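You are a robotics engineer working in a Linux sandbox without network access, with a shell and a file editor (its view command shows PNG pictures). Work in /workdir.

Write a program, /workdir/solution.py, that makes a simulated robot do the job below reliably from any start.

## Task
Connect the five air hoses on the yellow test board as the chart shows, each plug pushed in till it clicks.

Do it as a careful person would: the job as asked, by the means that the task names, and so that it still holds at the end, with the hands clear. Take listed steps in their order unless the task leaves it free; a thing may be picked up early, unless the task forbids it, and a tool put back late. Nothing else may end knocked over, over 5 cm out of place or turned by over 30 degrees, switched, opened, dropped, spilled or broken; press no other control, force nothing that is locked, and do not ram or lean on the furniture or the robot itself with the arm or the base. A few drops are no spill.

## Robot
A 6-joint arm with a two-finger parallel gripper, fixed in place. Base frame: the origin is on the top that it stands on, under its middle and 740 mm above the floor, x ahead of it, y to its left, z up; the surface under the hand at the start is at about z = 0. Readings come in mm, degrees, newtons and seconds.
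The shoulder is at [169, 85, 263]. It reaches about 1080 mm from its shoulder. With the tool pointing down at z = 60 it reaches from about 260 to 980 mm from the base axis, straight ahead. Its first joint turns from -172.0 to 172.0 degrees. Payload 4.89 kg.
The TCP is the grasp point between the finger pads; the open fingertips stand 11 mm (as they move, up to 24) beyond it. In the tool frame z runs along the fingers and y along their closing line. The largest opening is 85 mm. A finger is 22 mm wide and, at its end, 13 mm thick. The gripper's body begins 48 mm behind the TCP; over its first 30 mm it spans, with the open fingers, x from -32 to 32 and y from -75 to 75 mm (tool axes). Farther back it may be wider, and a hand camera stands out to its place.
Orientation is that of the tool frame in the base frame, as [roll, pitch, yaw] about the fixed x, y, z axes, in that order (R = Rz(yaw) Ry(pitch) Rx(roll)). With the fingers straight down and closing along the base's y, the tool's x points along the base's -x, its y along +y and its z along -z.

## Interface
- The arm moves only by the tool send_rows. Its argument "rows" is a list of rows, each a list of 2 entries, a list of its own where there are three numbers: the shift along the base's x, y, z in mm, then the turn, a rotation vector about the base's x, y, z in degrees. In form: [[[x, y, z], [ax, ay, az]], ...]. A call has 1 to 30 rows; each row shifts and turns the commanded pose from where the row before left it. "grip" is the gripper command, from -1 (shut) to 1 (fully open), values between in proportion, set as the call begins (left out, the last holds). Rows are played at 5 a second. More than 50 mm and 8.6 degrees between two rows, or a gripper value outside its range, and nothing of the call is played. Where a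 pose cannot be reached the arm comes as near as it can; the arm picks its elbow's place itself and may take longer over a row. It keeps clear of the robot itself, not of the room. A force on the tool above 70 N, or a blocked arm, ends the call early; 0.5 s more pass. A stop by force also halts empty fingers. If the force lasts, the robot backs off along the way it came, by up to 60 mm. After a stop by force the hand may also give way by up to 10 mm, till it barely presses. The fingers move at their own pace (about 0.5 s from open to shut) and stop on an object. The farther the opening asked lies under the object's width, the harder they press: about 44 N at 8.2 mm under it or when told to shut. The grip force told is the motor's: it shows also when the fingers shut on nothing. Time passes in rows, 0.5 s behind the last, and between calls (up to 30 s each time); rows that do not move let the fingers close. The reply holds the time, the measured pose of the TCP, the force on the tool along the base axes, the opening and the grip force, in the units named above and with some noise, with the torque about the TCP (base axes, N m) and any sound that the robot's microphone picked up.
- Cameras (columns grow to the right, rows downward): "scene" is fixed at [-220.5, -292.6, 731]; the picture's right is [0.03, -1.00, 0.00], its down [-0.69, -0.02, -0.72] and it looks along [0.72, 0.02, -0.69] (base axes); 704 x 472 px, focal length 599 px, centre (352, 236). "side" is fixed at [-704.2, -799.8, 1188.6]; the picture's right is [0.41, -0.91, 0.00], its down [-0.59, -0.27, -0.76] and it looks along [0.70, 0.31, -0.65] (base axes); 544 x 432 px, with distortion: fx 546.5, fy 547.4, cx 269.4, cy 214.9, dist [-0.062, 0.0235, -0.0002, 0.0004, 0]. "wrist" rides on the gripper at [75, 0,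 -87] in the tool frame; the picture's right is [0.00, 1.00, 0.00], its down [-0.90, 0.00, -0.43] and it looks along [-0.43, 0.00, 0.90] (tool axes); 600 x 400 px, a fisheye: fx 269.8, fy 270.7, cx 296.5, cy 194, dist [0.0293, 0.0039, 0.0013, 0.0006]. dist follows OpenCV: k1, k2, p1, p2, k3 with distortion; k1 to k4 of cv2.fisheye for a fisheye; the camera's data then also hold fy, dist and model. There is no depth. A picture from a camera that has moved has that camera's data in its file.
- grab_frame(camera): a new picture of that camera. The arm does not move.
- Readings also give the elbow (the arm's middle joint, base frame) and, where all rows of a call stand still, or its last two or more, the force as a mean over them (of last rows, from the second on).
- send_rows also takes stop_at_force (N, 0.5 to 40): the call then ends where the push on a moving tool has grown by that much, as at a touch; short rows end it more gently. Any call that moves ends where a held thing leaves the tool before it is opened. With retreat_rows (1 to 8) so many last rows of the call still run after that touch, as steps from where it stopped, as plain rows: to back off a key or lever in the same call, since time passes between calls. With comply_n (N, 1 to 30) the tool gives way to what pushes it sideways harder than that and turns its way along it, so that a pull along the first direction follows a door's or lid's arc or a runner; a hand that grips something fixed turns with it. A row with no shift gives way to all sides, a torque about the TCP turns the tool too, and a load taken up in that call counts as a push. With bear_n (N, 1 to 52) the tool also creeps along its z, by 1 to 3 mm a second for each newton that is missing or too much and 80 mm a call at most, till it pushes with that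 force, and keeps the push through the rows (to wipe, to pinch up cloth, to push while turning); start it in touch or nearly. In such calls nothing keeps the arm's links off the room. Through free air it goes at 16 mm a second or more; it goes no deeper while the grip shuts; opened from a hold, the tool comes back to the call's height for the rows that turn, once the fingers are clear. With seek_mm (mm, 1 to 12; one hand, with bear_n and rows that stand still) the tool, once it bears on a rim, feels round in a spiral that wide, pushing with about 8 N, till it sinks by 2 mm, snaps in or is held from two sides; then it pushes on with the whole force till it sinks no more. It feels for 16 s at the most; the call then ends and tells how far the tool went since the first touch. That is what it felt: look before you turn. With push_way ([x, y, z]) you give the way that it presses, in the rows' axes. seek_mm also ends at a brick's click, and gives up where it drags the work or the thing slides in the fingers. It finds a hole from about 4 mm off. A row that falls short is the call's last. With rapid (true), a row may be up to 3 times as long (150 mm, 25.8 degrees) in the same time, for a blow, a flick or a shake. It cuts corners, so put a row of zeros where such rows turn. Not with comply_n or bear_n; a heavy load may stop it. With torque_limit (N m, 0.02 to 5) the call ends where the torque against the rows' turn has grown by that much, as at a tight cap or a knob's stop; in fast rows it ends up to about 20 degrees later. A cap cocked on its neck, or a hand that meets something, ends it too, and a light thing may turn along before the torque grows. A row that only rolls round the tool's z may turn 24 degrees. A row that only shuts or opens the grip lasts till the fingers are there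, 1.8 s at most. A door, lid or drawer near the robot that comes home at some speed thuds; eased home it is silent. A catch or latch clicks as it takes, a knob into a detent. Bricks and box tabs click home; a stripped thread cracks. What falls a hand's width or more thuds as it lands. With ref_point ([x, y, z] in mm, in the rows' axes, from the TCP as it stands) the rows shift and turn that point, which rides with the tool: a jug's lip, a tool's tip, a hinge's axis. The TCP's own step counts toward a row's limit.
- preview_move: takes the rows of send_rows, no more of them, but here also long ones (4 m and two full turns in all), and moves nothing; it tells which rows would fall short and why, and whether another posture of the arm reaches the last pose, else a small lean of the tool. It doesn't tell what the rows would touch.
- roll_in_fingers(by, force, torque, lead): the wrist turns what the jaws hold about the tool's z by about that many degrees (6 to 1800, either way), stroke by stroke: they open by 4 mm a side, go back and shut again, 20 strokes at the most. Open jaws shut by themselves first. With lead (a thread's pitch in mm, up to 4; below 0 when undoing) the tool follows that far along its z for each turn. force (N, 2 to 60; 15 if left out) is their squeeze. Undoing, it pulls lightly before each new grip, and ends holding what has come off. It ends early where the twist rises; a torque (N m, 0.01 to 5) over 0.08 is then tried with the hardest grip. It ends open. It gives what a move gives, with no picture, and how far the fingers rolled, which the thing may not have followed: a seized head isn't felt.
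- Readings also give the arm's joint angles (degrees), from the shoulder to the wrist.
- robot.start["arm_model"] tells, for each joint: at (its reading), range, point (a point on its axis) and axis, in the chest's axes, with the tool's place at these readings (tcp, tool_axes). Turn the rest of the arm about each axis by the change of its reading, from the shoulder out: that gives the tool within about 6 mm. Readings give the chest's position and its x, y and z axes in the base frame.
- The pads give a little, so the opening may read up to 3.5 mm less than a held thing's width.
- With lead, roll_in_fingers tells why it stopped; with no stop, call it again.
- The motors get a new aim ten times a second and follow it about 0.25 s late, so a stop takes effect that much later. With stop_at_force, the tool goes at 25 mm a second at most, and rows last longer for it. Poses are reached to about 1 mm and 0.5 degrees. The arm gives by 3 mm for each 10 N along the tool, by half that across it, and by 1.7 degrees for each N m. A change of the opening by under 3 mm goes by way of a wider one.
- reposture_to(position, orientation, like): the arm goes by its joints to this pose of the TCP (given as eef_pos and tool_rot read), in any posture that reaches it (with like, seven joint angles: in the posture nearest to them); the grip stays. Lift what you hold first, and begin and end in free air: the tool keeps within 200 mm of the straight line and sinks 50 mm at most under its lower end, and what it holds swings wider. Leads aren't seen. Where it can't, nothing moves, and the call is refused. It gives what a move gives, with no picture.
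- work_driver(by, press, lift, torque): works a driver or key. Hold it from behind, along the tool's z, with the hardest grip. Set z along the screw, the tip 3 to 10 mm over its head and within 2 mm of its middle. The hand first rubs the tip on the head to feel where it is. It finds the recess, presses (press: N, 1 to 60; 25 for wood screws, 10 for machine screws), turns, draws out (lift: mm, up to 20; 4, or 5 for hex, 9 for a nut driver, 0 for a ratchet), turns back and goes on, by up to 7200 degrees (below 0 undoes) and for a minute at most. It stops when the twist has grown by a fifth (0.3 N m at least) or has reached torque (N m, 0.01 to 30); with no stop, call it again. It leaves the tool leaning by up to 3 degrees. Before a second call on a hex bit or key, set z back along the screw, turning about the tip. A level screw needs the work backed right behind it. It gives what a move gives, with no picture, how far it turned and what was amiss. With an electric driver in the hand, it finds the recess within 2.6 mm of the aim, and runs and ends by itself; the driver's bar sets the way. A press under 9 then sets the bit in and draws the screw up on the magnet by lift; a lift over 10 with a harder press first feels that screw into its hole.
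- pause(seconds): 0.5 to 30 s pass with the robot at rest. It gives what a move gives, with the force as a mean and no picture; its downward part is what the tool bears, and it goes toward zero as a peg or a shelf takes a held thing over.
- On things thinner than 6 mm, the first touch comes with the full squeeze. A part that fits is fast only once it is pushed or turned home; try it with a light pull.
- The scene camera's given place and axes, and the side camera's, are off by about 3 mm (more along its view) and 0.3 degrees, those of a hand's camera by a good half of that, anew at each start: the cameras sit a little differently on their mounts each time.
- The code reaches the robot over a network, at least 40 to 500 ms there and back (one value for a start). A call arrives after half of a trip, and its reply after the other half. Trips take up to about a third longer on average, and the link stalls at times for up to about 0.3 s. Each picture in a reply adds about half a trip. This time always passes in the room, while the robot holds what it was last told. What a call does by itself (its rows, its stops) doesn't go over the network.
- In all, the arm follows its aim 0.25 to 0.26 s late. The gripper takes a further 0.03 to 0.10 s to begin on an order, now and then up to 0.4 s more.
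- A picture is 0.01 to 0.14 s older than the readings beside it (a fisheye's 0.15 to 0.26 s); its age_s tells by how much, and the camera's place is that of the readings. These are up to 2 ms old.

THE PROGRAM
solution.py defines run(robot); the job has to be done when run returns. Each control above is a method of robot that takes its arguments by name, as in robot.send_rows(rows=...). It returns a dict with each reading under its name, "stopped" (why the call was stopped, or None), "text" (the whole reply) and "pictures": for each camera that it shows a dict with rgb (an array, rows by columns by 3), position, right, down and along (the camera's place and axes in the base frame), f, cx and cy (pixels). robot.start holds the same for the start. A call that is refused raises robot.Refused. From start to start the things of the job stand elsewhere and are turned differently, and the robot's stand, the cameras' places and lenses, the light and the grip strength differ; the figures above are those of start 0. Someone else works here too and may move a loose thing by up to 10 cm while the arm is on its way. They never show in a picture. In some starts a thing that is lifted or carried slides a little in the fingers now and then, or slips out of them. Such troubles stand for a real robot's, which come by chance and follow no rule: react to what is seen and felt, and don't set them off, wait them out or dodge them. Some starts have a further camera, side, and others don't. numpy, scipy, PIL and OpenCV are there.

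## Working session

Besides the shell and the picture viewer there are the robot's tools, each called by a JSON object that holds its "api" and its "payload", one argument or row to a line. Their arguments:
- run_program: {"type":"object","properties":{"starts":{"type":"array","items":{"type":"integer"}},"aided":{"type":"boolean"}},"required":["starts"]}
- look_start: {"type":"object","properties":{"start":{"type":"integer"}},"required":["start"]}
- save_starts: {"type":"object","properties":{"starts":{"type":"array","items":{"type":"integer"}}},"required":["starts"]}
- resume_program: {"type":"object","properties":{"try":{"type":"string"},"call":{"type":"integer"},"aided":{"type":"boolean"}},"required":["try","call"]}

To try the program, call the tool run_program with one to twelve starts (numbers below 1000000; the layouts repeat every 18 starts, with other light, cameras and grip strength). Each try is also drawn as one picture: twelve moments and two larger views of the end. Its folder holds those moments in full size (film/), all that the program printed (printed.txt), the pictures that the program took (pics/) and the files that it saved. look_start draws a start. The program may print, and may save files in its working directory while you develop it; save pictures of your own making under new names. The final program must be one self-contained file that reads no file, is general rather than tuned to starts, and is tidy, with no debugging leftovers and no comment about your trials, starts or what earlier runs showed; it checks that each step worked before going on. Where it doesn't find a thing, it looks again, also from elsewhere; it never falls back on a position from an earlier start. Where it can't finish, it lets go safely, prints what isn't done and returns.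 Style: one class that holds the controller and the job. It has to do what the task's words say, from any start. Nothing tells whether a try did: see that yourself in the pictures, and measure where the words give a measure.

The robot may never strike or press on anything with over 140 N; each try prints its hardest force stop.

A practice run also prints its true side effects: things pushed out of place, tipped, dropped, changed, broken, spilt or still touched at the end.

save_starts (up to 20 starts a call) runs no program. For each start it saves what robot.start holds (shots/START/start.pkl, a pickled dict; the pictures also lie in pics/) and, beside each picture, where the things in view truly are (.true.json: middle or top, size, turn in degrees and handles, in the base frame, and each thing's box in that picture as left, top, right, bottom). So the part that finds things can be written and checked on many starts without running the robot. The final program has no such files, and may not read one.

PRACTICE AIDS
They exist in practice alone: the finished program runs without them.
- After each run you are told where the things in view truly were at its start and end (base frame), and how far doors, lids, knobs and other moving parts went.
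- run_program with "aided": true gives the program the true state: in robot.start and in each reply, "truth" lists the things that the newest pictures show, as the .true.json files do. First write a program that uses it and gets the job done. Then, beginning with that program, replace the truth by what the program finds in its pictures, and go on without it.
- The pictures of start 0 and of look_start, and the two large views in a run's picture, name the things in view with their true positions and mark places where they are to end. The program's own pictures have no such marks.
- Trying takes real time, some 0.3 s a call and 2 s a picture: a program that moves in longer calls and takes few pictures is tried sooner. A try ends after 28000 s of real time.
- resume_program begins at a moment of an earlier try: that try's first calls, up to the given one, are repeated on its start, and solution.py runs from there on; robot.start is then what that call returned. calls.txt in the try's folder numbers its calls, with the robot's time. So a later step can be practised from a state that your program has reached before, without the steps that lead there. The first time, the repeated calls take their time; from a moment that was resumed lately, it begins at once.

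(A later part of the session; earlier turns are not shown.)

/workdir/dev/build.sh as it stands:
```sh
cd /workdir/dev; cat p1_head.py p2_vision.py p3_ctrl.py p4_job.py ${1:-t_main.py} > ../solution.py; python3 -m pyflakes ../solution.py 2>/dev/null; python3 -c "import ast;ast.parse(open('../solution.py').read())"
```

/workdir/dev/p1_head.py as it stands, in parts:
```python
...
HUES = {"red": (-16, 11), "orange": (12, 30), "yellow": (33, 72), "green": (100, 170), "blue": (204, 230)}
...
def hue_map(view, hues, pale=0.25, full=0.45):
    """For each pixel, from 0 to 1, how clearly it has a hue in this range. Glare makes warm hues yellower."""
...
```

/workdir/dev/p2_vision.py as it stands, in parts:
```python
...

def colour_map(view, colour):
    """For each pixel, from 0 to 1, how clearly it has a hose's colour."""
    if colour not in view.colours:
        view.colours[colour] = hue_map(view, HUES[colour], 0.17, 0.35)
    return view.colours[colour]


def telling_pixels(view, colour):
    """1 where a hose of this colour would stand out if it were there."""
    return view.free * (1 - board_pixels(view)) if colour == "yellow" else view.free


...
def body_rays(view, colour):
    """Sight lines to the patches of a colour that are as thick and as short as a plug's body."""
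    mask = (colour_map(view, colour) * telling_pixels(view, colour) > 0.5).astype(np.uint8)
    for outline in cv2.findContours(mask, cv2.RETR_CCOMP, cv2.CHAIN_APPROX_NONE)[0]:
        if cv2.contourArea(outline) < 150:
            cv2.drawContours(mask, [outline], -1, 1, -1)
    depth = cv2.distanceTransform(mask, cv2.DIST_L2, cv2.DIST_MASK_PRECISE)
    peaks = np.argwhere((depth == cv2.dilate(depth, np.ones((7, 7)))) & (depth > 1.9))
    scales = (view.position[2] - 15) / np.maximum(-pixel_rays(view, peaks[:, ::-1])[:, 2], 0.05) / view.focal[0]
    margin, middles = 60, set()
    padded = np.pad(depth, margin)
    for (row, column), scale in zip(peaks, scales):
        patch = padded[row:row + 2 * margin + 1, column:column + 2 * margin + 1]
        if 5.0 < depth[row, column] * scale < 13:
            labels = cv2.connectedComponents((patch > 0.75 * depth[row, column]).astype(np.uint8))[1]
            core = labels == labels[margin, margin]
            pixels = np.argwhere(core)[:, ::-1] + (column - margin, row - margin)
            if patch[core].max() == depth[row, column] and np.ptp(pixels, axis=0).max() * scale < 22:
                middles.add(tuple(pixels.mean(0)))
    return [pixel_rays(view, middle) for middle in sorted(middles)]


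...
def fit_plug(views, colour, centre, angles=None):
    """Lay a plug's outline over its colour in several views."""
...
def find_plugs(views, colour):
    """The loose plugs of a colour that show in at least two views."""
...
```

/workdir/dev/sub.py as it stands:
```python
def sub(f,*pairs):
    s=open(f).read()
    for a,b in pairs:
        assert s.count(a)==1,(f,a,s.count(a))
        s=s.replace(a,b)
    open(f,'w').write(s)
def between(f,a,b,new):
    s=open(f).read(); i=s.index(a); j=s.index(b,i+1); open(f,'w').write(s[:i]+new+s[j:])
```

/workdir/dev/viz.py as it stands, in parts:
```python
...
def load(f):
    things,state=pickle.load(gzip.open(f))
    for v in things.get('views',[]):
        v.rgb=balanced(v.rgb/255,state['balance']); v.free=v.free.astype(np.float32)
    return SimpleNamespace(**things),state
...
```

```bash
cd /workdir/dev; cat o26.py; python3 o26.py | cut -c1-170 | head -70; cat o27.py
```

```text
from viz import *
import os,re
runs=sorted({f.split('_k')[0] for f in os.listdir('/tmp/cache')})
for run in runs:
    fs=sorted(f for f in os.listdir('/tmp/cache') if f.startswith(run+'_k'))
    L=open(f'/workdir/runs/{run}/log.txt').read().split('\n')
    for f,g in zip(fs,fs[1:]):
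        t0,t1=int(f.split('_k')[1][:4]),int(g.split('_k')[1][:4])
        ev=[l for l in L if l and t0<=int(l[1:l.index(']')])<t1]
        ch=[l for l in ev if ' CHOSE ' in l]
        if not ch or not any(' hold ' in l for l in ev): continue
        c=ch[0].split()[2]; aside='aside' in ch[0]
        pl=[l for l in ev if ' plug [' in l][0]; P=np.array(eval(re.search(r'plug (\[[^\]]*\])',pl)[1]))
        p0,l0,s0,C=pickle.load(open('/tmp/cache/'+f,'rb')); p1,l1,s1,_=pickle.load(open('/tmp/cache/'+g,'rb'))
        if c not in l0: continue
        a=l0[c]; far=a[-1] if np.linalg.norm(a[0]-P)<np.linalg.norm(a[-1]-P) else a[0]
        out=[]
        for o in l0:
            if o==c: continue
            ups=[x for x in C if x.lower==c and x.upper==o]
            if o in l1:
                b0,b1=l0[o],l1[o]
                if np.linalg.norm(b0[0]-b1[0])+np.linalg.norm(b0[-1]-b1[-1])>np.linalg.norm(b0[0]-b1[-1])+np.linalg.norm(b0[-1]-b1[0]): b1=b1[::-1]
                mv=np.linalg.norm(b0-b1,axis=1).max(); s=f"moved {mv:.0f} y[{b0[:,1].min():.0f},{b0[:,1].max():.0f}]->[{b1[:,1].min():.0f},{b1[:,1].max():.0f}]"
            else: mv=999; s='GONE'
            if ups:
                x=ups[0]; i=np.linalg.norm(l0[o]-x.place,axis=1).argmin(); d=unit(l0[o][min(i+4,68)]-l0[o][max(i-4,0)])
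                v=far-x.place
                out.append(f"{o[0]} ON TOP at{i*5} drag {np.linalg.norm(v):.0f} side {abs(np.cross(d,v)[2]):.0f} fary {far[1]:.0f}: {s}")
            elif mv>45: out.append(f"{o[0]} {s}")
        if out: print(run,t0,c,'aside' if aside else '',' | '.join(out))
014_start10 413 green  o moved 100 y[-182,-133]->[-192,-105]
016_start3 35 blue  y ON TOP at215 drag 178 side 95 fary -113: moved 83 y[-180,-146]->[-146,-107]
017_start0 174 green  r ON TOP at120 drag 145 side 68 fary -114: moved 69 y[-154,-65]->[-163,-107]
017_start2 123 red  g ON TOP at160 drag 208 side 61 fary -55: moved 84 y[-140,-101]->[-86,-74] | b ON TOP at135 drag 69 side 18 fary -55: moved 9 y[-132,-55]->[-123,-57]
017_start2 269 yellow  g ON TOP at315 drag 108 side 23 fary -61: moved 24 y[-86,-75]->[-83,-61]
017_start2 420 blue  g ON TOP at30 drag 194 side 19 fary -57: moved 18 y[-83,-61]->[-92,-52] | o ON TOP at330 drag 265 side 120 fary -57: moved 101 y[-155,-98]->[-69,-47]
018_start4 447 yellow  g ON TOP at130 drag 64 side 22 fary -114: moved 51 y[-166,-89]->[-168,-136]
019_start1 169 green  b moved 56 y[-218,-190]->[-217,-137]
019_start11 290 orange  b moved 59 y[-212,-202]->[-208,-145]
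019_start6 36 yellow  g ON TOP at195 drag 65 side 39 fary -156: moved 33 y[-252,-89]->[-233,-79]
019_start7 292 red  g ON TOP at175 drag 76 side 35 fary -82: moved 16 y[-120,-59]->[-121,-60]
019_start7 347 red  g ON TOP at195 drag 85 side 27 fary -82: moved 60 y[-121,-60]->[-73,-55]
019_start7 556 orange aside b ON TOP at85 drag 60 side 17 fary -230: moved 43 y[-236,-199]->[-249,-199]
019_start9 34 yellow  o ON TOP at120 drag 261 side 96 fary -160: moved 74 y[-245,-182]->[-191,-168] | r GONE
020_start0 504 red  y ON TOP at255 drag 60 side 23 fary -66: moved 32 y[-217,-38]->[-225,-54]
020_start1 175 red  y ON TOP at265 drag 63 side 46 fary -63: moved 38 y[-166,-32]->[-169,-21]
020_start6 36 yellow  g ON TOP at150 drag 62 side 37 fary -155: moved 78 y[-256,-89]->[-182,-78]
021_start14 231 orange aside y ON TOP at55 drag 117 side 89 fary -211: GONE | b ON TOP at40 drag 106 side 31 fary -211: moved 35 y[-194,-158]->[-229,-166]
021_start15 164 red  g ON TOP at285 drag 254 side 207 fary 79: moved 228 y[-125,-109]->[-108,91]
021_start15 566 yellow  b ON TOP at295 drag 41 side 10 fary -135: moved 34 y[-147,-97]->[-130,-99]
021_start16 189 blue  o ON TOP at185 drag 131 side 65 fary -213: moved 56 y[-261,-132]->[-264,-173]
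021_start16 456 yellow  g ON TOP at200 drag 197 side 71 fary -66: moved 130 y[-162,-97]->[-82,-32] | o ON TOP at210 drag 240 side 117 fary -66: moved 127 y[-171,-119]->[-
021_start16 601 green  o ON TOP at190 drag 99 side 26 fary -81: moved 43 y[-99,-48]->[-60,-41]
021_start17 34 blue aside y ON TOP at130 drag 233 side 180 fary -129: moved 123 y[-248,-91]->[-131,-103]
021_start17 191 yellow  r ON TOP at110 drag 120 side 71 fary -103: moved 79 y[-179,-65]->[-104,-67]
021_start17 330 red  g ON TOP at265 drag 133 side 70 fary -67: moved 72 y[-121,-66]->[-71,-59]
021_start17 678 blue  g ON TOP at335 drag 168 side 61 fary -169: moved 46 y[-247,-163]->[-247,-173]
021_start8 467 yellow  g ON TOP at50 drag 11 side 6 fary -143: moved 53 y[-157,-112]->[-114,-103] | o ON TOP at65 drag 22 side 8 fary -143: moved 53 y[-162,-146]->[-160,-
021_start8 614 green aside o ON TOP at50 drag 43 side 14 fary -107: moved 41 y[-160,-95]->[-168,-131]
021_start9 233 yellow  o ON TOP at225 drag 72 side 35 fary -236: moved 26 y[-237,-185]->[-243,-205]
from viz import *
import os,re
runs=sorted({f.split('_k')[0] for f in os.listdir('/tmp/cache')})
for run in runs:
    if int(run[:3])<19: continue
    fs=sorted(f for f in os.listdir('/tmp/cache') if f.startswith(run+'_k'))
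    L=open(f'/workdir/runs/{run}/log.txt').read().split('\n')
    for f,g in zip(fs,fs[1:]):
        t0,t1=int(f.split('_k')[1][:4]),int(g.split('_k')[1][:4])
        ev=[l for l in L if l and t0<=int(l[1:l.index(']')])<t1]
        ch=[l for l in ev if ' CHOSE ' in l]; la=[l for l in ev if ' lane ' in l]
        if not ch or not la: continue
        c=ch[0].split()[2]
        p1,l1,s1,_=pickle.load(open('/tmp/cache/'+g,'rb'))
        print(run,t0,c,[l.split('lane')[1] for l in la][-2:],'EDGE'*sum('over the edge' in l for l in ev),[(p.centre[:2].round().astype(int).tolist(),int(p.angles[0])) for p in p1.get(c,[])])
```

```bash
cd /workdir/dev; grep -n "no click" ../runs/02[01]*/log.txt ../runs/019*/log.txt | cut -c1-100; grep -n -B9 -A22 -m1 "no click" ../runs/021_start8/log.txt | cut -c1-190; cat o25.py
```

```text
../runs/021_start13/log.txt:101:[618] MISHAP0 no click SWING B
../runs/021_start13/log.txt:110:[650] MISHAP0 no click SWING B
../runs/021_start8/log.txt:129:[880] MISHAP0 no click SWING A
../runs/021_start8/log.txt:138:[922] MISHAP0 no click SWING A
../runs/021_start8/log.txt:147:[970] MISHAP0 no click SWING A
../runs/021_start8/log.txt:156:[1017] MISHAP0 no click SWING A
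../runs/019_start5/log.txt:96:[607] MISHAP0 no click LIFT UP
../runs/019_start6/log.txt:98:[584] MISHAP0 no click SWING B
../runs/019_start6/log.txt:105:[610] MISHAP0 no click SWING B
../runs/019_start6/log.txt:112:[632] MISHAP0 no click SWING B
../runs/019_start6/log.txt:119:[661] MISHAP0 no click SWING B
../runs/019_start7/log.txt:71:[512] MISHAP0 no click LIFT UP
../runs/019_start7/log.txt:158:[1161] MISHAP0 no click valve 2
../runs/019_start9/log.txt:68:[433] MISHAP0 no click valve 2
../runs/019_start9/log.txt:75:[462] MISHAP0 no click valve 2
120-[829] steer 39.69 [292, 284, 275, 267, 268, 270, 271, 283, 295] 12.3
121-[843]  plug [-285.7, 58.9, 98.4] [-65.0, 90.0, 0.0] [19.5] 5.19 0.83 true off [6.0, 0.8, 4.9, 8.2, 10.3]
122-[857] feel 1 False 13.21
123-[863] feel -1 True 11.08
124-[863] lean 0.0 1.0 41.84
125-[869] push False 6.54 [0.65, 0.2] [2.0, 1.5, 0.9] []
126-[873] MISHAP0 rock SWING A 14 10.12 [] None
127-[877] MISHAP0 rock SWING A 14 10.8 [] None
128-[880] press False 21.45 [-6.0, -2.5, 16.6] []
129:[880] MISHAP0 no click SWING A
130-[884]  plug [-285.0, 58.4, 99.1] [-65.0, 90.0, 0.0] [14.1] 0.32 0.03 true off [-8.2, 0.3, 2.0, 1.3, 39.6]
131-[899] feel 1 False 13.29
132-[913] feel -1 False -11.04
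133-[913] lean -5.0 1.0 36.84
134-[918] push False 7.45 [0.15, -0.07] [-0.5, -1.1, 0.2] []
135-[920] MISHAP0 rock SWING A 14 18.2 [] None
136-[921] MISHAP0 rock SWING A 4 18.31 [] None
137-[922] press False 18.28 [0.8, 0.7, 9.2] []
138-[922] MISHAP0 no click SWING A
139-[926]  plug [-285.4, 58.6, 99.3] [-65.0, 90.0, 0.0] [14.1] -0.47 0.07 true off [-8.1, -0.4, -0.4, -0.0, 42.4]
140-[941] feel 1 False 12.42
141-[955] feel -1 False -12.28
142-[955] lean 10.0 1.0 46.84
143-[961] push False 7.94 [-0.17, 0.08] [0.8, -0.7, 0.5] []
144-[965] MISHAP0 rock SWING A 14 20.14 [] None
145-[969] MISHAP0 rock SWING A 14 24.19 [] None
146-[970] press True 23.9 [1.1, -0.8, 0.5] []
147-[970] MISHAP0 no click SWING A
148-[974]  plug [-284.5, 59.3, 98.8] [-65.0, 90.0, 0.0] [14.1] -9.76 0.06 true off [-10.6, 0.0, 3.9, 0.1, 43.9]
149-[989] feel 1 False 11.3
150-[1003] feel -1 False -12.46
151-[1003] lean -5.0 1.0 41.84
import glob,re,sys
for f in sorted(glob.glob('/workdir/runs/0*/log.txt')):
    if int(f.split('/')[3][:3])<int(sys.argv[1]): continue
    L=open(f).read().split('\n'); cur=None; out=[]
    for i,l in enumerate(L):
        w=l.split()
        if len(w)<2: continue
        if w[1]=='plug' and 'None' not in l: lastplug=l
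        if w[1]=='hold':
            ang=re.findall(r'\[([^\]]*)\]',lastplug)[2]
            cur=dict(t=w[0],op=float(w[2]),ang=ang,ev=[]); out.append(cur)
        elif cur:
            if w[1]=='plug' and '90.0, 0.0]' in l:
                m=re.search(r'\[(\d+\.\d+)\] (\S+) (\S+) true off (.*)',l)
                if m: cur['ev'].append(f'H{m[1]}/{m[2]}/{m[3]}/lean{m[4].split(",")[-1][:-1].strip()}')
            if w[1]=='feel': cur['ev'].append(f'f{w[2]}{w[3][0]}{w[4]}')
            if 'rock' in l: cur['ev'].append('rock')
            if 'no click' in l: cur['ev'].append('NO')
            if w[1]=='press' and 'snap' in l: cur['ev'].append('ok')
    for c in out:
        feels=[abs(float(re.sub(r'f-?1[TF]','',e))) for e in c['ev'] if e[0]=='f']
        if c['op']>16 or 'NO' in c['ev'] or (feels and max(feels)>5): print(f[14:26],c['t'],c['op'],c['ang'],*c['ev'][:16])
    print(f[14:26],'n',len(out))
```

```bash
cd /workdir/dev; python3 o25.py 19 | cut -c1-210; sed -n 105,120p ../runs/021_start8/log.txt | cut -c1-170; sed -n 88,118p ../runs/021_start13/log.txt | cut -c1-170
```

```text
019_start1/l [316] 18.7 326.0, 40.0, 15.0 H14.0/-0.56/0.91/lean10.6 f1T1.52 ok
019_start1/l [480] 20.2 305.0, 50.0, -43.0 H19.5/3.77/0.78/lean12.0 f1T10.2 ok
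019_start1/l [1020] 19.5 316.0, 35.0, -18.0 H19.5/-1.0/0.81/lean-0.0 f1T0.22 ok
019_start1/l n 13
019_start11/ [247] 19.1 286.0, 42.0, 33.0 H19.1/-1.45/0.89/lean0.0 f1T1.31 ok
019_start11/ [749] 19.0 201.0, 40.0, 30.0 H19.0/-2.76/0.96/lean1.4 f1T0.55 ok
019_start11/ n 10
019_start5/l [277] 19.4 285.0, 47.0, -36.0 H19.4/-2.05/0.89/lean5.5 f1T2.3 ok
019_start5/l [557] 14.6 -2.0, -3.0, -7.0 H14.6/-1.55/0.9/lean1.5 f1T1.52 NO H14.2/-0.25/0.9/lean2.6 f1T2.47 ok
019_start5/l [894] 18.3 -125.0, 90.0, 0.0 H14.1/-0.14/0.89/lean-0.0 f1T0.86 ok
019_start5/l n 14
019_start6/l [548] 14.6 342.0, 47.0, -14.0 H14.0/-3.42/0.82/lean6.0 f1T4.58 NO H14.0/0.85/0.81/lean-3.0 f1T0.3 NO H14.0/-0.9/0.85/lean3.0 f1T-0.02 NO H14.0/0.46/0.64/lean-3.0 f1T0.3 NO
019_start6/l [851] 18.5 -125.0, 90.0, 0.0 H18.5/-1.16/0.95/lean-0.5 f1T-0.01 ok
019_start6/l n 12
019_start7/l [157] 17.3 160.0, 90.0, 0.0 H14.1/-0.39/0.67/lean-0.0 f1T-1.57 ok
019_start7/l [239] 19.5 257.0, 36.0, 57.0 H19.5/-1.41/0.9/lean0.9 f1T-0.01 ok
019_start7/l [465] 14.1 253.0, 45.0, 8.0 H14.1/1.46/0.9/lean-2.9 f1T1.82 NO H14.1/-0.35/0.9/lean-3.9 f1T-0.03 ok
019_start7/l [1029] 19.3 333.0, 43.0, 33.0 H18.8/-0.97/0.94/lean9.8 f1T2.78 ok
019_start7/l [1108] 13.9 190.0, 2.0, 5.0 H13.9/-1.1/0.81/lean-2.9 f1T0.16 NO H13.9/-0.49/0.83/lean-0.0 f1T1.58 ok
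019_start7/l [1236] 19.6 335.0, 45.0, -25.0 H19.6/-1.54/0.88/lean8.9 f1T3.33 ok
019_start7/l n 14
019_start9/l [292] 19.6 341.0, 37.0, 17.0 H19.6/-1.44/0.9/lean6.5 f1T1.04 ok
019_start9/l [378] 14.1 13.0, -1.0, -5.0 H14.1/-0.88/0.96/lean16.3 f1T-1.3 NO H14.1/-2.2/0.94/lean9.4 f1T-1.86 NO H14.1/1.53/0.84/lean15.6 f1T0.68 ok
019_start9/l n 8
020_start0/l [57] 14.0 181.0, -1.0, 6.0 H14.0/-1.43/0.66/lean-0.0 f1T0.13 H14.0/-1.19/0.49/lean-6.0 f1T-0.69 H14.0/-0.3/0.58/lean-0.0 f1T-0.42 H14.0/-1.15/0.68/lean-0.0 f1T0.31 H14.6/-2.05/0.85/lean26.8 f1T0.08
020_start0/l [524] 14.0 207.0, 0.0, 2.0 H14.0/-0.78/0.66/lean-3.0 f1T-0.37 H14.0/-3.52/0.95/lean8.9 f1T-4.96 H14.0/-4.95/0.53/lean-3.0 f1T-7.58 f-1T6.22 H14.0/-0.4/0.44/lean-28.0 f1T-6.15 H14.0/-8.87/0.31/lean-
020_start0/l [979] 13.8 331.0, 8.0, -8.0 H13.8/0.57/0.53/lean-0.0 f1T-1.15 H13.8/-3.24/0.4/lean-6.5 f1T-3.03 H13.8/-3.61/0.43/lean0.3 f1T0.44 H13.8/-3.63/0.51/lean-3.0 f1T-1.64 H13.8/-1.71/0.95/lean17.4 f1T0.07
020_start0/l n 5
020_start1/l [201] 13.6 -0.0, -2.0, -5.0 H13.6/-0.49/0.52/lean-0.0 f1T0.01 H13.6/-1.62/0.67/lean5.7 f1T1.84 H13.6/-0.53/0.78/lean6.0 f1T0.73 H14.1/-0.42/0.83/lean6.0 f1T0.6 H14.0/-3.17/0.32/lean-3.0 f1T-2.5 H14
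020_start1/l [778] 14.2 60.0, -2.0, -8.0 H14.2/-0.05/0.38/lean-2.8 f1T-0.97 H14.2/-0.14/0.42/lean0.3 f1T-0.56 H14.0/-9.74/0.37/lean-0.0 f1F13.32 f-1F-14.28 H14.0/-11.49/0.62/lean-28.0
020_start1/l n 4
020_start11/ [190] 14.2 190.0, 8.0, 6.0 H14.2/-1.57/0.81/lean-9.4 f1T-0.8 H13.9/-4.42/0.89/lean-0.0 f1T-0.67 H13.9/-0.56/0.95/lean-0.0 f1T0.52 H13.9/-0.84/0.92/lean3.0 f1T0.05 H14.0/-1.34/0.92/lean-6.7 f-1T-1.3
020_start11/ n 4
020_start6/l [222] 14.0 354.0, -1.0, -4.0 H14.0/-1.49/0.89/lean-0.0 f1T-9.3 f-1T6.24 H14.0/-0.39/0.58/lean-9.2 f1T-10.66 f-1T9.54 H14.0/0.23/0.74/lean-9.7 f1T-5.48 H13.9/-1.15/0.6/lean-6.7 f1T-9.77 f-1T6.29 H13
020_start6/l n 3
021_start12/ [382] 19.9 207.0, 43.0, -37.0 H19.9/-1.98/0.92/lean2.9 f1T1.73 ok
021_start12/ [674] 18.4 342.0, 41.0, 26.0 H14.6/-1.47/0.88/lean0.3 f1T0.52 ok
021_start12/ [833] 20.0 337.0, 46.0, 28.0 H13.9/-2.43/0.8/lean13.5 f1T6.23 rock ok
021_start12/ n 12
021_start13/ [258] 19.5 302.0, 46.0, -34.0 H19.5/4.33/0.84/lean7.9 f1T7.77 rock ok
021_start13/ [573] 14.2 342.0, 45.0, -11.0 H14.2/-3.43/0.88/lean8.9 f1T4.23 rock rock NO H14.2/0.98/0.84/lean-3.0 f1T-0.67 rock rock NO H14.2/-1.34/0.86/lean0.0 f1T-2.79 rock rock ok
021_start13/ [862] 19.4 -65.0, 90.0, 0.0
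021_start13/ [892] 19.2 -65.0, 90.0, 0.0
021_start13/ n 13
021_start14/ n 9
021_start15/ [833] 19.7 306.0, 46.0, 20.0 H14.1/4.57/0.82/lean9.4 f1T9.83 rock ok
021_start15/ n 12
021_start16/ [288] 19.0 223.0, 43.0, -14.0 H13.9/-3.36/0.94/lean-3.0 f1T-5.71 ok
021_start16/ [693] 19.6 341.0, 42.0, 40.0 H14.3/-2.06/0.95/lean6.0 f1T-1.64 ok
021_start16/ n 13
021_start17/ [1086] 19.8 331.0, 44.0, -31.0 H19.8/-3.04/0.84/lean6.0 f1T1.15 ok
021_start17/ n 16
021_start8/l [829] 19.5 308.0, 48.0, 33.0 H19.5/5.19/0.83/lean10.3 f1F13.21 f-1T11.08 rock rock NO H14.1/0.32/0.03/lean39.6 f1F13.29 f-1F-11.04 rock rock NO H14.1/-0.47/0.07/lean42.4 f1F12.42 f-1F-12.28 rock
021_start8/l [2514] 19.1 205.0, 47.0, -51.0 H19.9/-2.18/0.94/lean11.8 f1T1.9 ok
021_start8/l [2614] 14.3 -0.0, 10.0, -1.0 H14.3/-2.93/0.91/lean12.4 f1T5.6 ok
021_start8/l [2695] 18.5 337.0, 53.0, -8.0 H14.6/-2.19/0.74/lean3.0 f1T0.33 ok
021_start8/l n 22
021_start9/l [550] 19.9 331.0, 40.0, 14.0
021_start9/l [578] 14.4 316.0, 35.0, 17.0 H14.1/7.31/0.86/lean5.8 f1T7.58 rock ok
021_start9/l [930] 20.1 330.0, 42.0, -43.0 H20.1/-0.24/0.84/lean-1.6 f1T-0.12 ok
021_start9/l [991] 17.9 -105.0, 90.0, 0.0
021_start9/l [1074] 20.0 -105.0, 90.0, 0.0
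021_start9/l n 15
022_start8/l n 0
[745]  plug [-325.3, -95.4, 8.2] [180.0, 3.0, 1.0] [0.12, 0.11, 0.11] 0.15 1.0 true off [-0.0, -0.1, -0.2, 0.5, 0.1]
[745] grasp 2.17 {}
[753] hold 14.1 19.7 [-3.7, 0.0, 22.07] 42.2
[753] landing 46.3 valve 1 315.0 26.29
[753] steer 35.31 [180, 195, 210, 210, 210, 210, 210, 195, 180, 180, 165, 150, 150, 150, 165, 180, 210, 225, 240, 240] 17.41
[781]  plug [-79.7, -0.4, 93.5] [-120.0, 90.0, 0.0] [14.1] -0.69 0.82 true off [0.2, 0.3, 0.7, 2.5, -1.4]
[790] feel 1 True -1.09
[790] lean -1.78 1.0 40.42
[795] push True 3.44 [-0.46, 0.18] [-0.4, -1.0, 0.2] []
[799] seek  it sank and bears again, or is h 11.68 [-0.54, -0.03] ['snap']
[801] press True 11.69 [0.1, 0.7, 0.4] ['snap']
[809] landed [-25.21, -41.44, 18.0] 330.75 258.78
[822]  plug [143.0, -124.0, 17.3] [308.0, 48.0, 33.0] [0.16, 0.15, 0.15] -0.01 1.0 true off [-1.6, -0.4, 0.4, 2.8, 4.2]
[822] grasp 28.27 {'orange': 11}
[829] hold 19.5 19.6 [-3.79, 0.0, 22.01] 41.84
[829] steer 39.69 [292, 284, 275, 267, 268, 270, 271, 283, 295] 12.3
[539] landed [7.75, 4.41, 18.0] 348.21 271.62
[567]  plug [222.8, -55.1, 15.2] [342.0, 45.0, -11.0] [0.21, 0.22, 0.17] 0.28 1.0 true off [-1.7, 0.3, 1.1, 1.2, 3.3]
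[567] grasp 24.51 {}
[573] hold 14.2 31.9 [-3.09, 0.0, 20.62] 56.18
[573] steer 48.91 [308, 297, 287, 276, 265, 265, 264, 264, 270] 32.26
[587]  plug [-234.9, 58.3, 98.4] [-90.0, 90.0, 0.0] [14.2] -3.43 0.88 true off [-2.5, 0.1, 2.4, -0.0, 8.9]
[597] feel 1 True 4.23
[597] lean 6.93 1.0 63.12
[601] push True 0.24 [-0.68, 0.13] [0.8, -0.1, 0.4] []
[609] seek  it sank and bears again, or is h 6.48 [-1.23, -1.46] []
[613] MISHAP0 rock SWING B 13 6.64 [] None
[617] MISHAP0 rock SWING B 12 6.76 [] None
[618] press True 6.7 [-1.9, 1.6, 1.8] []
[618] MISHAP0 no click SWING B
[622]  plug [-235.5, 58.7, 97.5] [-90.0, 90.0, 0.0] [14.2] 0.98 0.84 true off [0.5, -0.2, -0.2, -3.0, -3.0]
[630] feel 1 True -0.67
[630] lean -6.1 1.0 57.02
[634] push True 1.61 [-0.67, 0.11] [0.1, -1.0, -0.1] []
[640] seek  it sank and bears again, or is h 8.0 [-1.07, -1.9] []
[644] MISHAP0 rock SWING B 14 8.36 [] None
[648] MISHAP0 rock SWING B 14 9.79 [] None
[650] press True 9.99 [-2.3, 3.5, 0.4] []
[650] MISHAP0 no click SWING B
[653]  plug [-234.8, 57.9, 98.6] [-90.0, 90.0, 0.0] [14.2] -1.34 0.86 true off [-1.4, -0.0, -2.0, -3.0, 0.0]
[661] feel 1 True -2.79
[661] lean 5.43 1.0 62.45
[665] push True 0.72 [-0.39, 0.1] [0.2, -1.0, -0.1] []
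[673] seek  it sank and bears again, or is h 6.88 [-1.03, -0.99] []
[676] MISHAP0 rock SWING B 14 9.4 [] None
[680] MISHAP0 rock SWING B 13 10.89 ['snap'] None
[682] press True 10.94 [-1.4, 0.6, 2.7] ['snap']
```

```bash
cd /workdir/dev; cat o19.py; ls ../runs/02*/k*lost.pkl ../runs/019*/k*lost.pkl; python3 o19.py $(ls ../runs/021*/k*lost.pkl | head -6)
```

```text
from viz import *
import sys
rows=[]
for f in sys.argv[1:]:
    T,s=load(f)
    colour=T.colour
    print(f,colour,T.place,s['balance'])
    row=[]
    for v in T.views:
        c=project(v,T.place).astype(int)
        im=cv2.getRectSubPix(bgr(v),(110,110),tuple(c.astype(float)))
        m=cv2.getRectSubPix((colour_map(v,colour)*255).astype(np.uint8),(110,110),tuple(c.astype(float)))
        row+=[cv2.resize(im,None,fx=3,fy=3,interpolation=cv2.INTER_NEAREST),cv2.resize(cv2.cvtColor(m,cv2.COLOR_GRAY2BGR),None,fx=3,fy=3,interpolation=cv2.INTER_NEAREST)]
        print('  rays',len(body_rays(v,colour)))
    p=fit_plug(T.views,colour,T.place); print('  ',p and (p.centre,p.angles,p.errors,p.grow,p.stub))
    rows.append(row)
sheet(rows)
../runs/019_start9/k0508_lost.pkl
../runs/021_start14/k0200_lost.pkl
../runs/021_start14/k0208_lost.pkl
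../runs/021_start14/k0214_lost.pkl
../runs/021_start14/k0248_lost.pkl
../runs/021_start14/k0488_lost.pkl
../runs/021_start14/k0494_lost.pkl
../runs/021_start14/k0501_lost.pkl
../runs/021_start16/k0777_lost.pkl
../runs/021_start16/k0784_lost.pkl
../runs/021_start16/k0792_lost.pkl
../runs/021_start16/k0851_lost.pkl
../runs/021_start16/k0856_lost.pkl
../runs/021_start17/k0045_lost.pkl
../runs/021_start8/k1313_lost.pkl
../runs/021_start8/k1793_lost.pkl
../runs/021_start8/k1799_lost.pkl
../runs/021_start8/k1847_lost.pkl
../runs/021_start8/k2170_lost.pkl
../runs/021_start8/k2192_lost.pkl
../runs/021_start8/k2589_lost.pkl
../runs/021_start8/k2596_lost.pkl
../runs/021_start14/k0200_lost.pkl orange [-117.17 -215.05    7.84] [1.02 1.01 0.98]
  rays 2
  rays 1
   (array([-117.18, -215.26,    7.42]), array([189.72,  -1.  ,   2.24]), [np.float64(0.24989107080916437), np.float64(0.16417980306164154)], np.float64(0.3025120586811428), np.float32(0.982184))
../runs/021_start14/k0208_lost.pkl orange [-117.17 -215.05    7.84] [1.02 1.01 0.98]
  rays 1
  rays 0
   (array([-117.11, -215.3 ,    7.24]), array([189.83,  -1.1 ,   6.58]), [np.float64(0.16076258387870704), np.float64(0.14939119674298953)], np.float64(0.457511485373501), np.float32(1.0))
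../runs/021_start14/k0214_lost.pkl orange [-117.17 -215.05    7.84] [1.02 1.01 0.98]
  rays 3
  rays 1
   (array([-117.24, -215.21,    7.76]), array([189.79,  -0.24,   1.49]), [np.float64(0.1331847967194755), np.float64(0.1051095308482739)], np.float64(0.5288198489054436), np.float32(1.0))
../runs/021_start14/k0248_lost.pkl orange [ 255.62 -146.6     7.69] [1.02 1.01 0.98]
  rays 1
  rays 1
   (array([ 254.32, -147.04,    7.11]), array([ 9.79, -0.87, -0.77]), [np.float64(0.1257121029246463), np.float64(0.12258509269081368)], np.float64(0.5193601373640506), np.float32(1.0))
../runs/021_start14/k0488_lost.pkl orange [ -71.36 -163.28    6.99] [1.02 1.01 0.98]
  rays 1
  rays 1
   (array([ -71.02, -163.54,    8.08]), array([183.39,   2.91,   6.46]), [np.float64(0.11991104534839397), np.float64(0.1207826611708802)], np.float64(0.4237592099676784), np.float32(1.0))
../runs/021_start14/k0494_lost.pkl orange [ -71.36 -163.28    6.99] [1.02 1.01 0.98]
  rays 1
  rays 2
   (array([ -71.11, -163.47,    8.16]), array([184.04,   3.66,   3.97]), [np.float64(0.11849881769877821), np.float64(0.16519776215746423)], np.float64(0.4532888848712993), np.float32(1.0))
```

View /tmp/a.png

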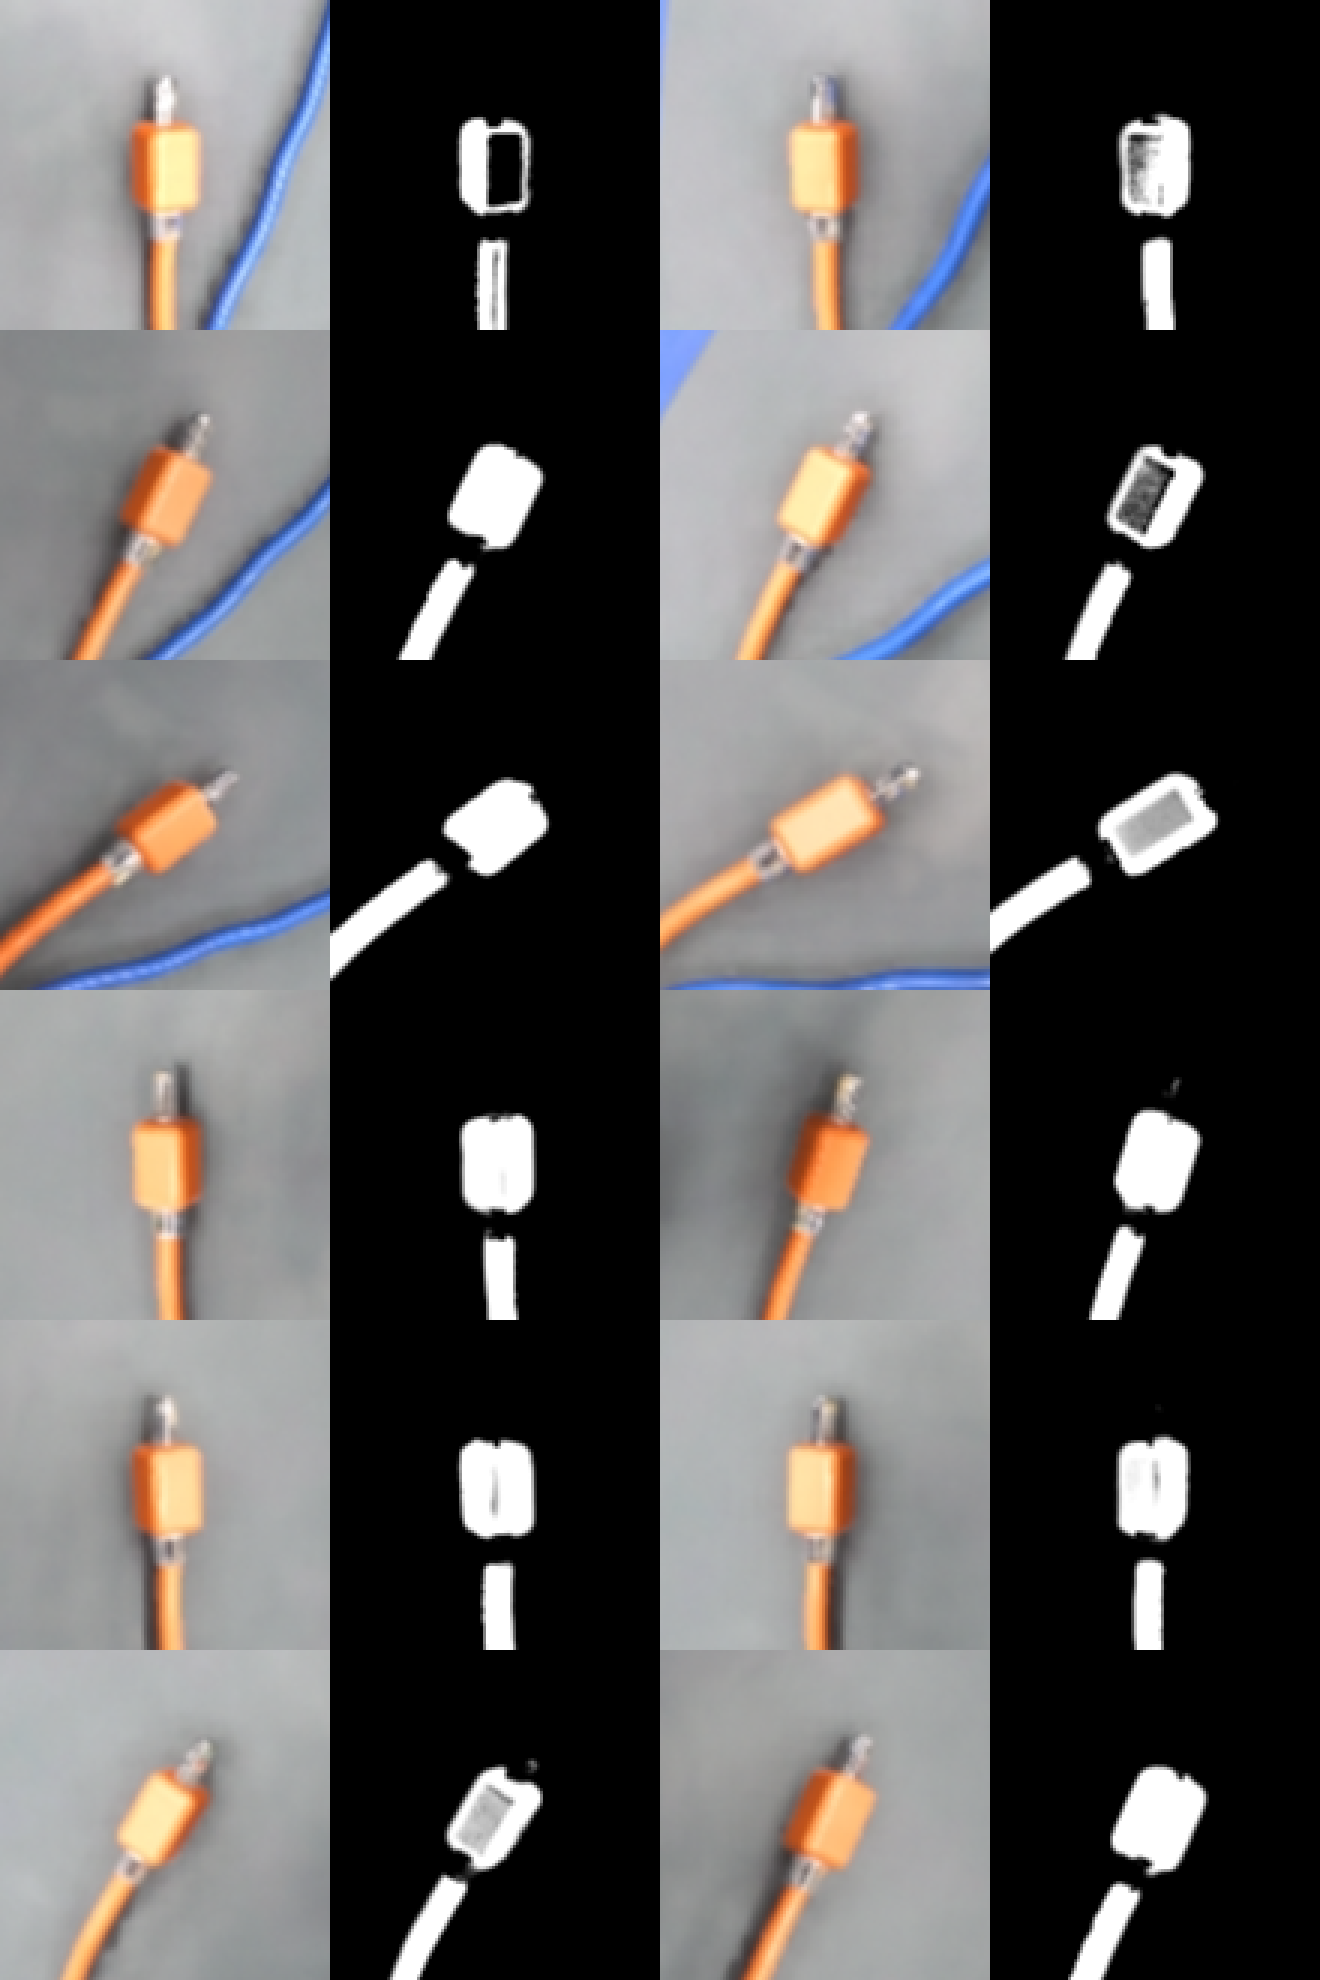

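```bash
cd /workdir/dev; cat > e2.py <<'E'
from sub import *
between('p2_vision.py','def colour_map','def telling_pixels','''def small_holes(mask, area):
    """1 in the holes of a mask that have fewer pixels than this."""
    _, labels, stats, _ = cv2.connectedComponentsWithStats((~mask).astype(np.uint8), connectivity=4)
    return (stats[labels, cv2.CC_STAT_AREA] < area) & ~mask


def colour_map(view, colour):
    """For each pixel, from 0 to 1, how clearly it has a hose's colour; spots of glare within it count too."""
    if colour not in view.colours:
        shown = hue_map(view, HUES[colour], 0.17, 0.35)
        shown[small_holes(shown > 0.9, 600) & (view.rgb.max(2) > 0.96)] = 1
        view.colours[colour] = shown
    return view.colours[colour]


''')
sub('p2_vision.py',('''    mask = (colour_map(view, colour) * telling_pixels(view, colour) > 0.5).astype(np.uint8)
    for outline in cv2.findContours(mask, cv2.RETR_CCOMP, cv2.CHAIN_APPROX_NONE)[0]:
        if cv2.contourArea(outline) < 150:
            cv2.drawContours(mask, [outline], -1, 1, -1)
    depth = cv2.distanceTransform(mask, cv2.DIST_L2, cv2.DIST_MASK_PRECISE)
''','''    mask = colour_map(view, colour) * telling_pixels(view, colour) > 0.5
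    depth = cv2.distanceTransform((mask | small_holes(mask, 120)).astype(np.uint8), cv2.DIST_L2, cv2.DIST_MASK_PRECISE)
'''))
E
python3 e2.py; sh build.sh; cat > o31.py <<'E'
from viz import *
for f in sys.argv[1:]:
    T,s=load(f)
    P=find_plugs(T.views,T.colour); p=fit_plug(T.views,T.colour,T.place)
    print(f[8:],T.colour,T.place.round(),[q.centre.round() for q in P],p and (p.centre.round(),p.angles.round(),np.round(p.errors,2),p.sound))
E
python3 o31.py ../runs/021*/k*lost.pkl
```

```text
021_start14/k0200_lost.pkl orange [-117. -215.    8.] [array([-117., -215.,    7.])] (array([-117., -215.,    7.]), array([190.,  -1.,   2.]), array([0.12, 0.16]), np.True_)
021_start14/k0208_lost.pkl orange [-117. -215.    8.] [array([-117., -215.,    7.])] (array([-117., -215.,    7.]), array([190.,  -1.,   7.]), array([0.16, 0.1 ]), np.True_)
021_start14/k0214_lost.pkl orange [-117. -215.    8.] [array([-117., -215.,    8.])] (array([-117., -215.,    8.]), array([190.,  -0.,   1.]), array([0.13, 0.1 ]), np.True_)
021_start14/k0248_lost.pkl orange [ 256. -147.    8.] [array([ 254., -147.,    7.])] (array([ 254., -147.,    7.]), array([10., -1., -1.]), array([0.13, 0.12]), np.True_)
021_start14/k0488_lost.pkl orange [ -71. -163.    7.] [array([ -71., -164.,    8.])] (array([ -71., -164.,    8.]), array([183.,   3.,   6.]), array([0.12, 0.12]), np.True_)
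021_start14/k0494_lost.pkl orange [ -71. -163.    7.] [array([ -71., -163.,    8.])] (array([ -71., -163.,    8.]), array([184.,   4.,   4.]), array([0.11, 0.17]), np.True_)
021_start14/k0501_lost.pkl orange [ -71. -163.    7.] [array([ -71., -163.,    8.])] (array([ -71., -163.,    8.]), array([184.,   4.,   3.]), array([0.15, 0.13]), np.True_)
021_start16/k0777_lost.pkl orange [-190.  -47.   12.] [array([-190.,  -47.,   15.])] (array([-190.,  -47.,   15.]), array([188.,  -2.,   2.]), array([0.18, 0.19]), np.True_)
021_start16/k0784_lost.pkl orange [-190.  -47.   12.] [array([-190.,  -47.,   15.])] (array([-190.,  -47.,   15.]), array([186.,   1.,   1.]), array([0.18, 0.16]), np.True_)
021_start16/k0792_lost.pkl orange [-190.  -47.   12.] [array([-190.,  -48.,   15.])] (array([-190.,  -48.,   15.]), array([184.,   4.,  -2.]), array([0.2 , 0.17]), np.True_)
021_start16/k0851_lost.pkl orange [-190.  -47.   12.] [array([-190.,  -47.,   14.])] (array([-190.,  -47.,   14.]), array([186.,   1.,   8.]), array([0.18, 0.18]), np.True_)
021_start16/k0856_lost.pkl orange [-190.  -47.   12.] [array([-190.,  -47.,   14.])] (array([-190.,  -47.,   14.]), array([181.,  10.,  -5.]), array([0.2 , 0.19]), np.True_)
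021_start17/k0045_lost.pkl blue [-169. -202.    9.] [array([-169., -202.,    7.])] (array([-169., -202.,    7.]), array([188.,  -1.,   5.]), array([0.12, 0.11]), np.True_)
021_start8/k1313_lost.pkl green [120. -81.  18.] [array([118., -83.,  14.])] (array([118., -83.,  14.]), array([73., 37.,  7.]), array([0.15, 0.28]), np.True_)
021_start8/k1793_lost.pkl green [107. -76.  18.] [] (array([108., -80.,  21.]), array([107.,  53.,  22.]), array([0.21, 0.16]), np.True_)
021_start8/k1799_lost.pkl green [107. -76.  18.] [] (array([101., -72.,   4.]), array([58., 42., -3.]), array([0.43, 0.31]), np.False_)
021_start8/k1847_lost.pkl green [ 117. -100.   18.] [] (array([ 116., -102.,   15.]), array([64., 36.,  3.]), array([0.14, 0.18]), np.True_)
021_start8/k2170_lost.pkl green [  96. -100.   18.] [] (array([ 95., -99.,  18.]), array([179.,  51.,  -9.]), array([0.32, 0.14]), np.False_)
021_start8/k2192_lost.pkl green [  95. -100.   19.] [array([104., -91.,  19.])] (array([100., -97.,  27.]), array([228.,  99.,  14.]), array([0.36, 0.63]), np.False_)
021_start8/k2589_lost.pkl orange [272. -57.   5.] [array([268., -56.,   7.])] (array([268., -56.,   6.]), array([-0.,  3.,  2.]), array([0.27, 0.24]), np.True_)
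021_start8/k2596_lost.pkl orange [272. -57.   5.] [array([269., -55.,   6.])] (array([269., -55.,   6.]), array([360.,   6.,  -2.]), array([0.3 , 0.23]), np.False_)
```

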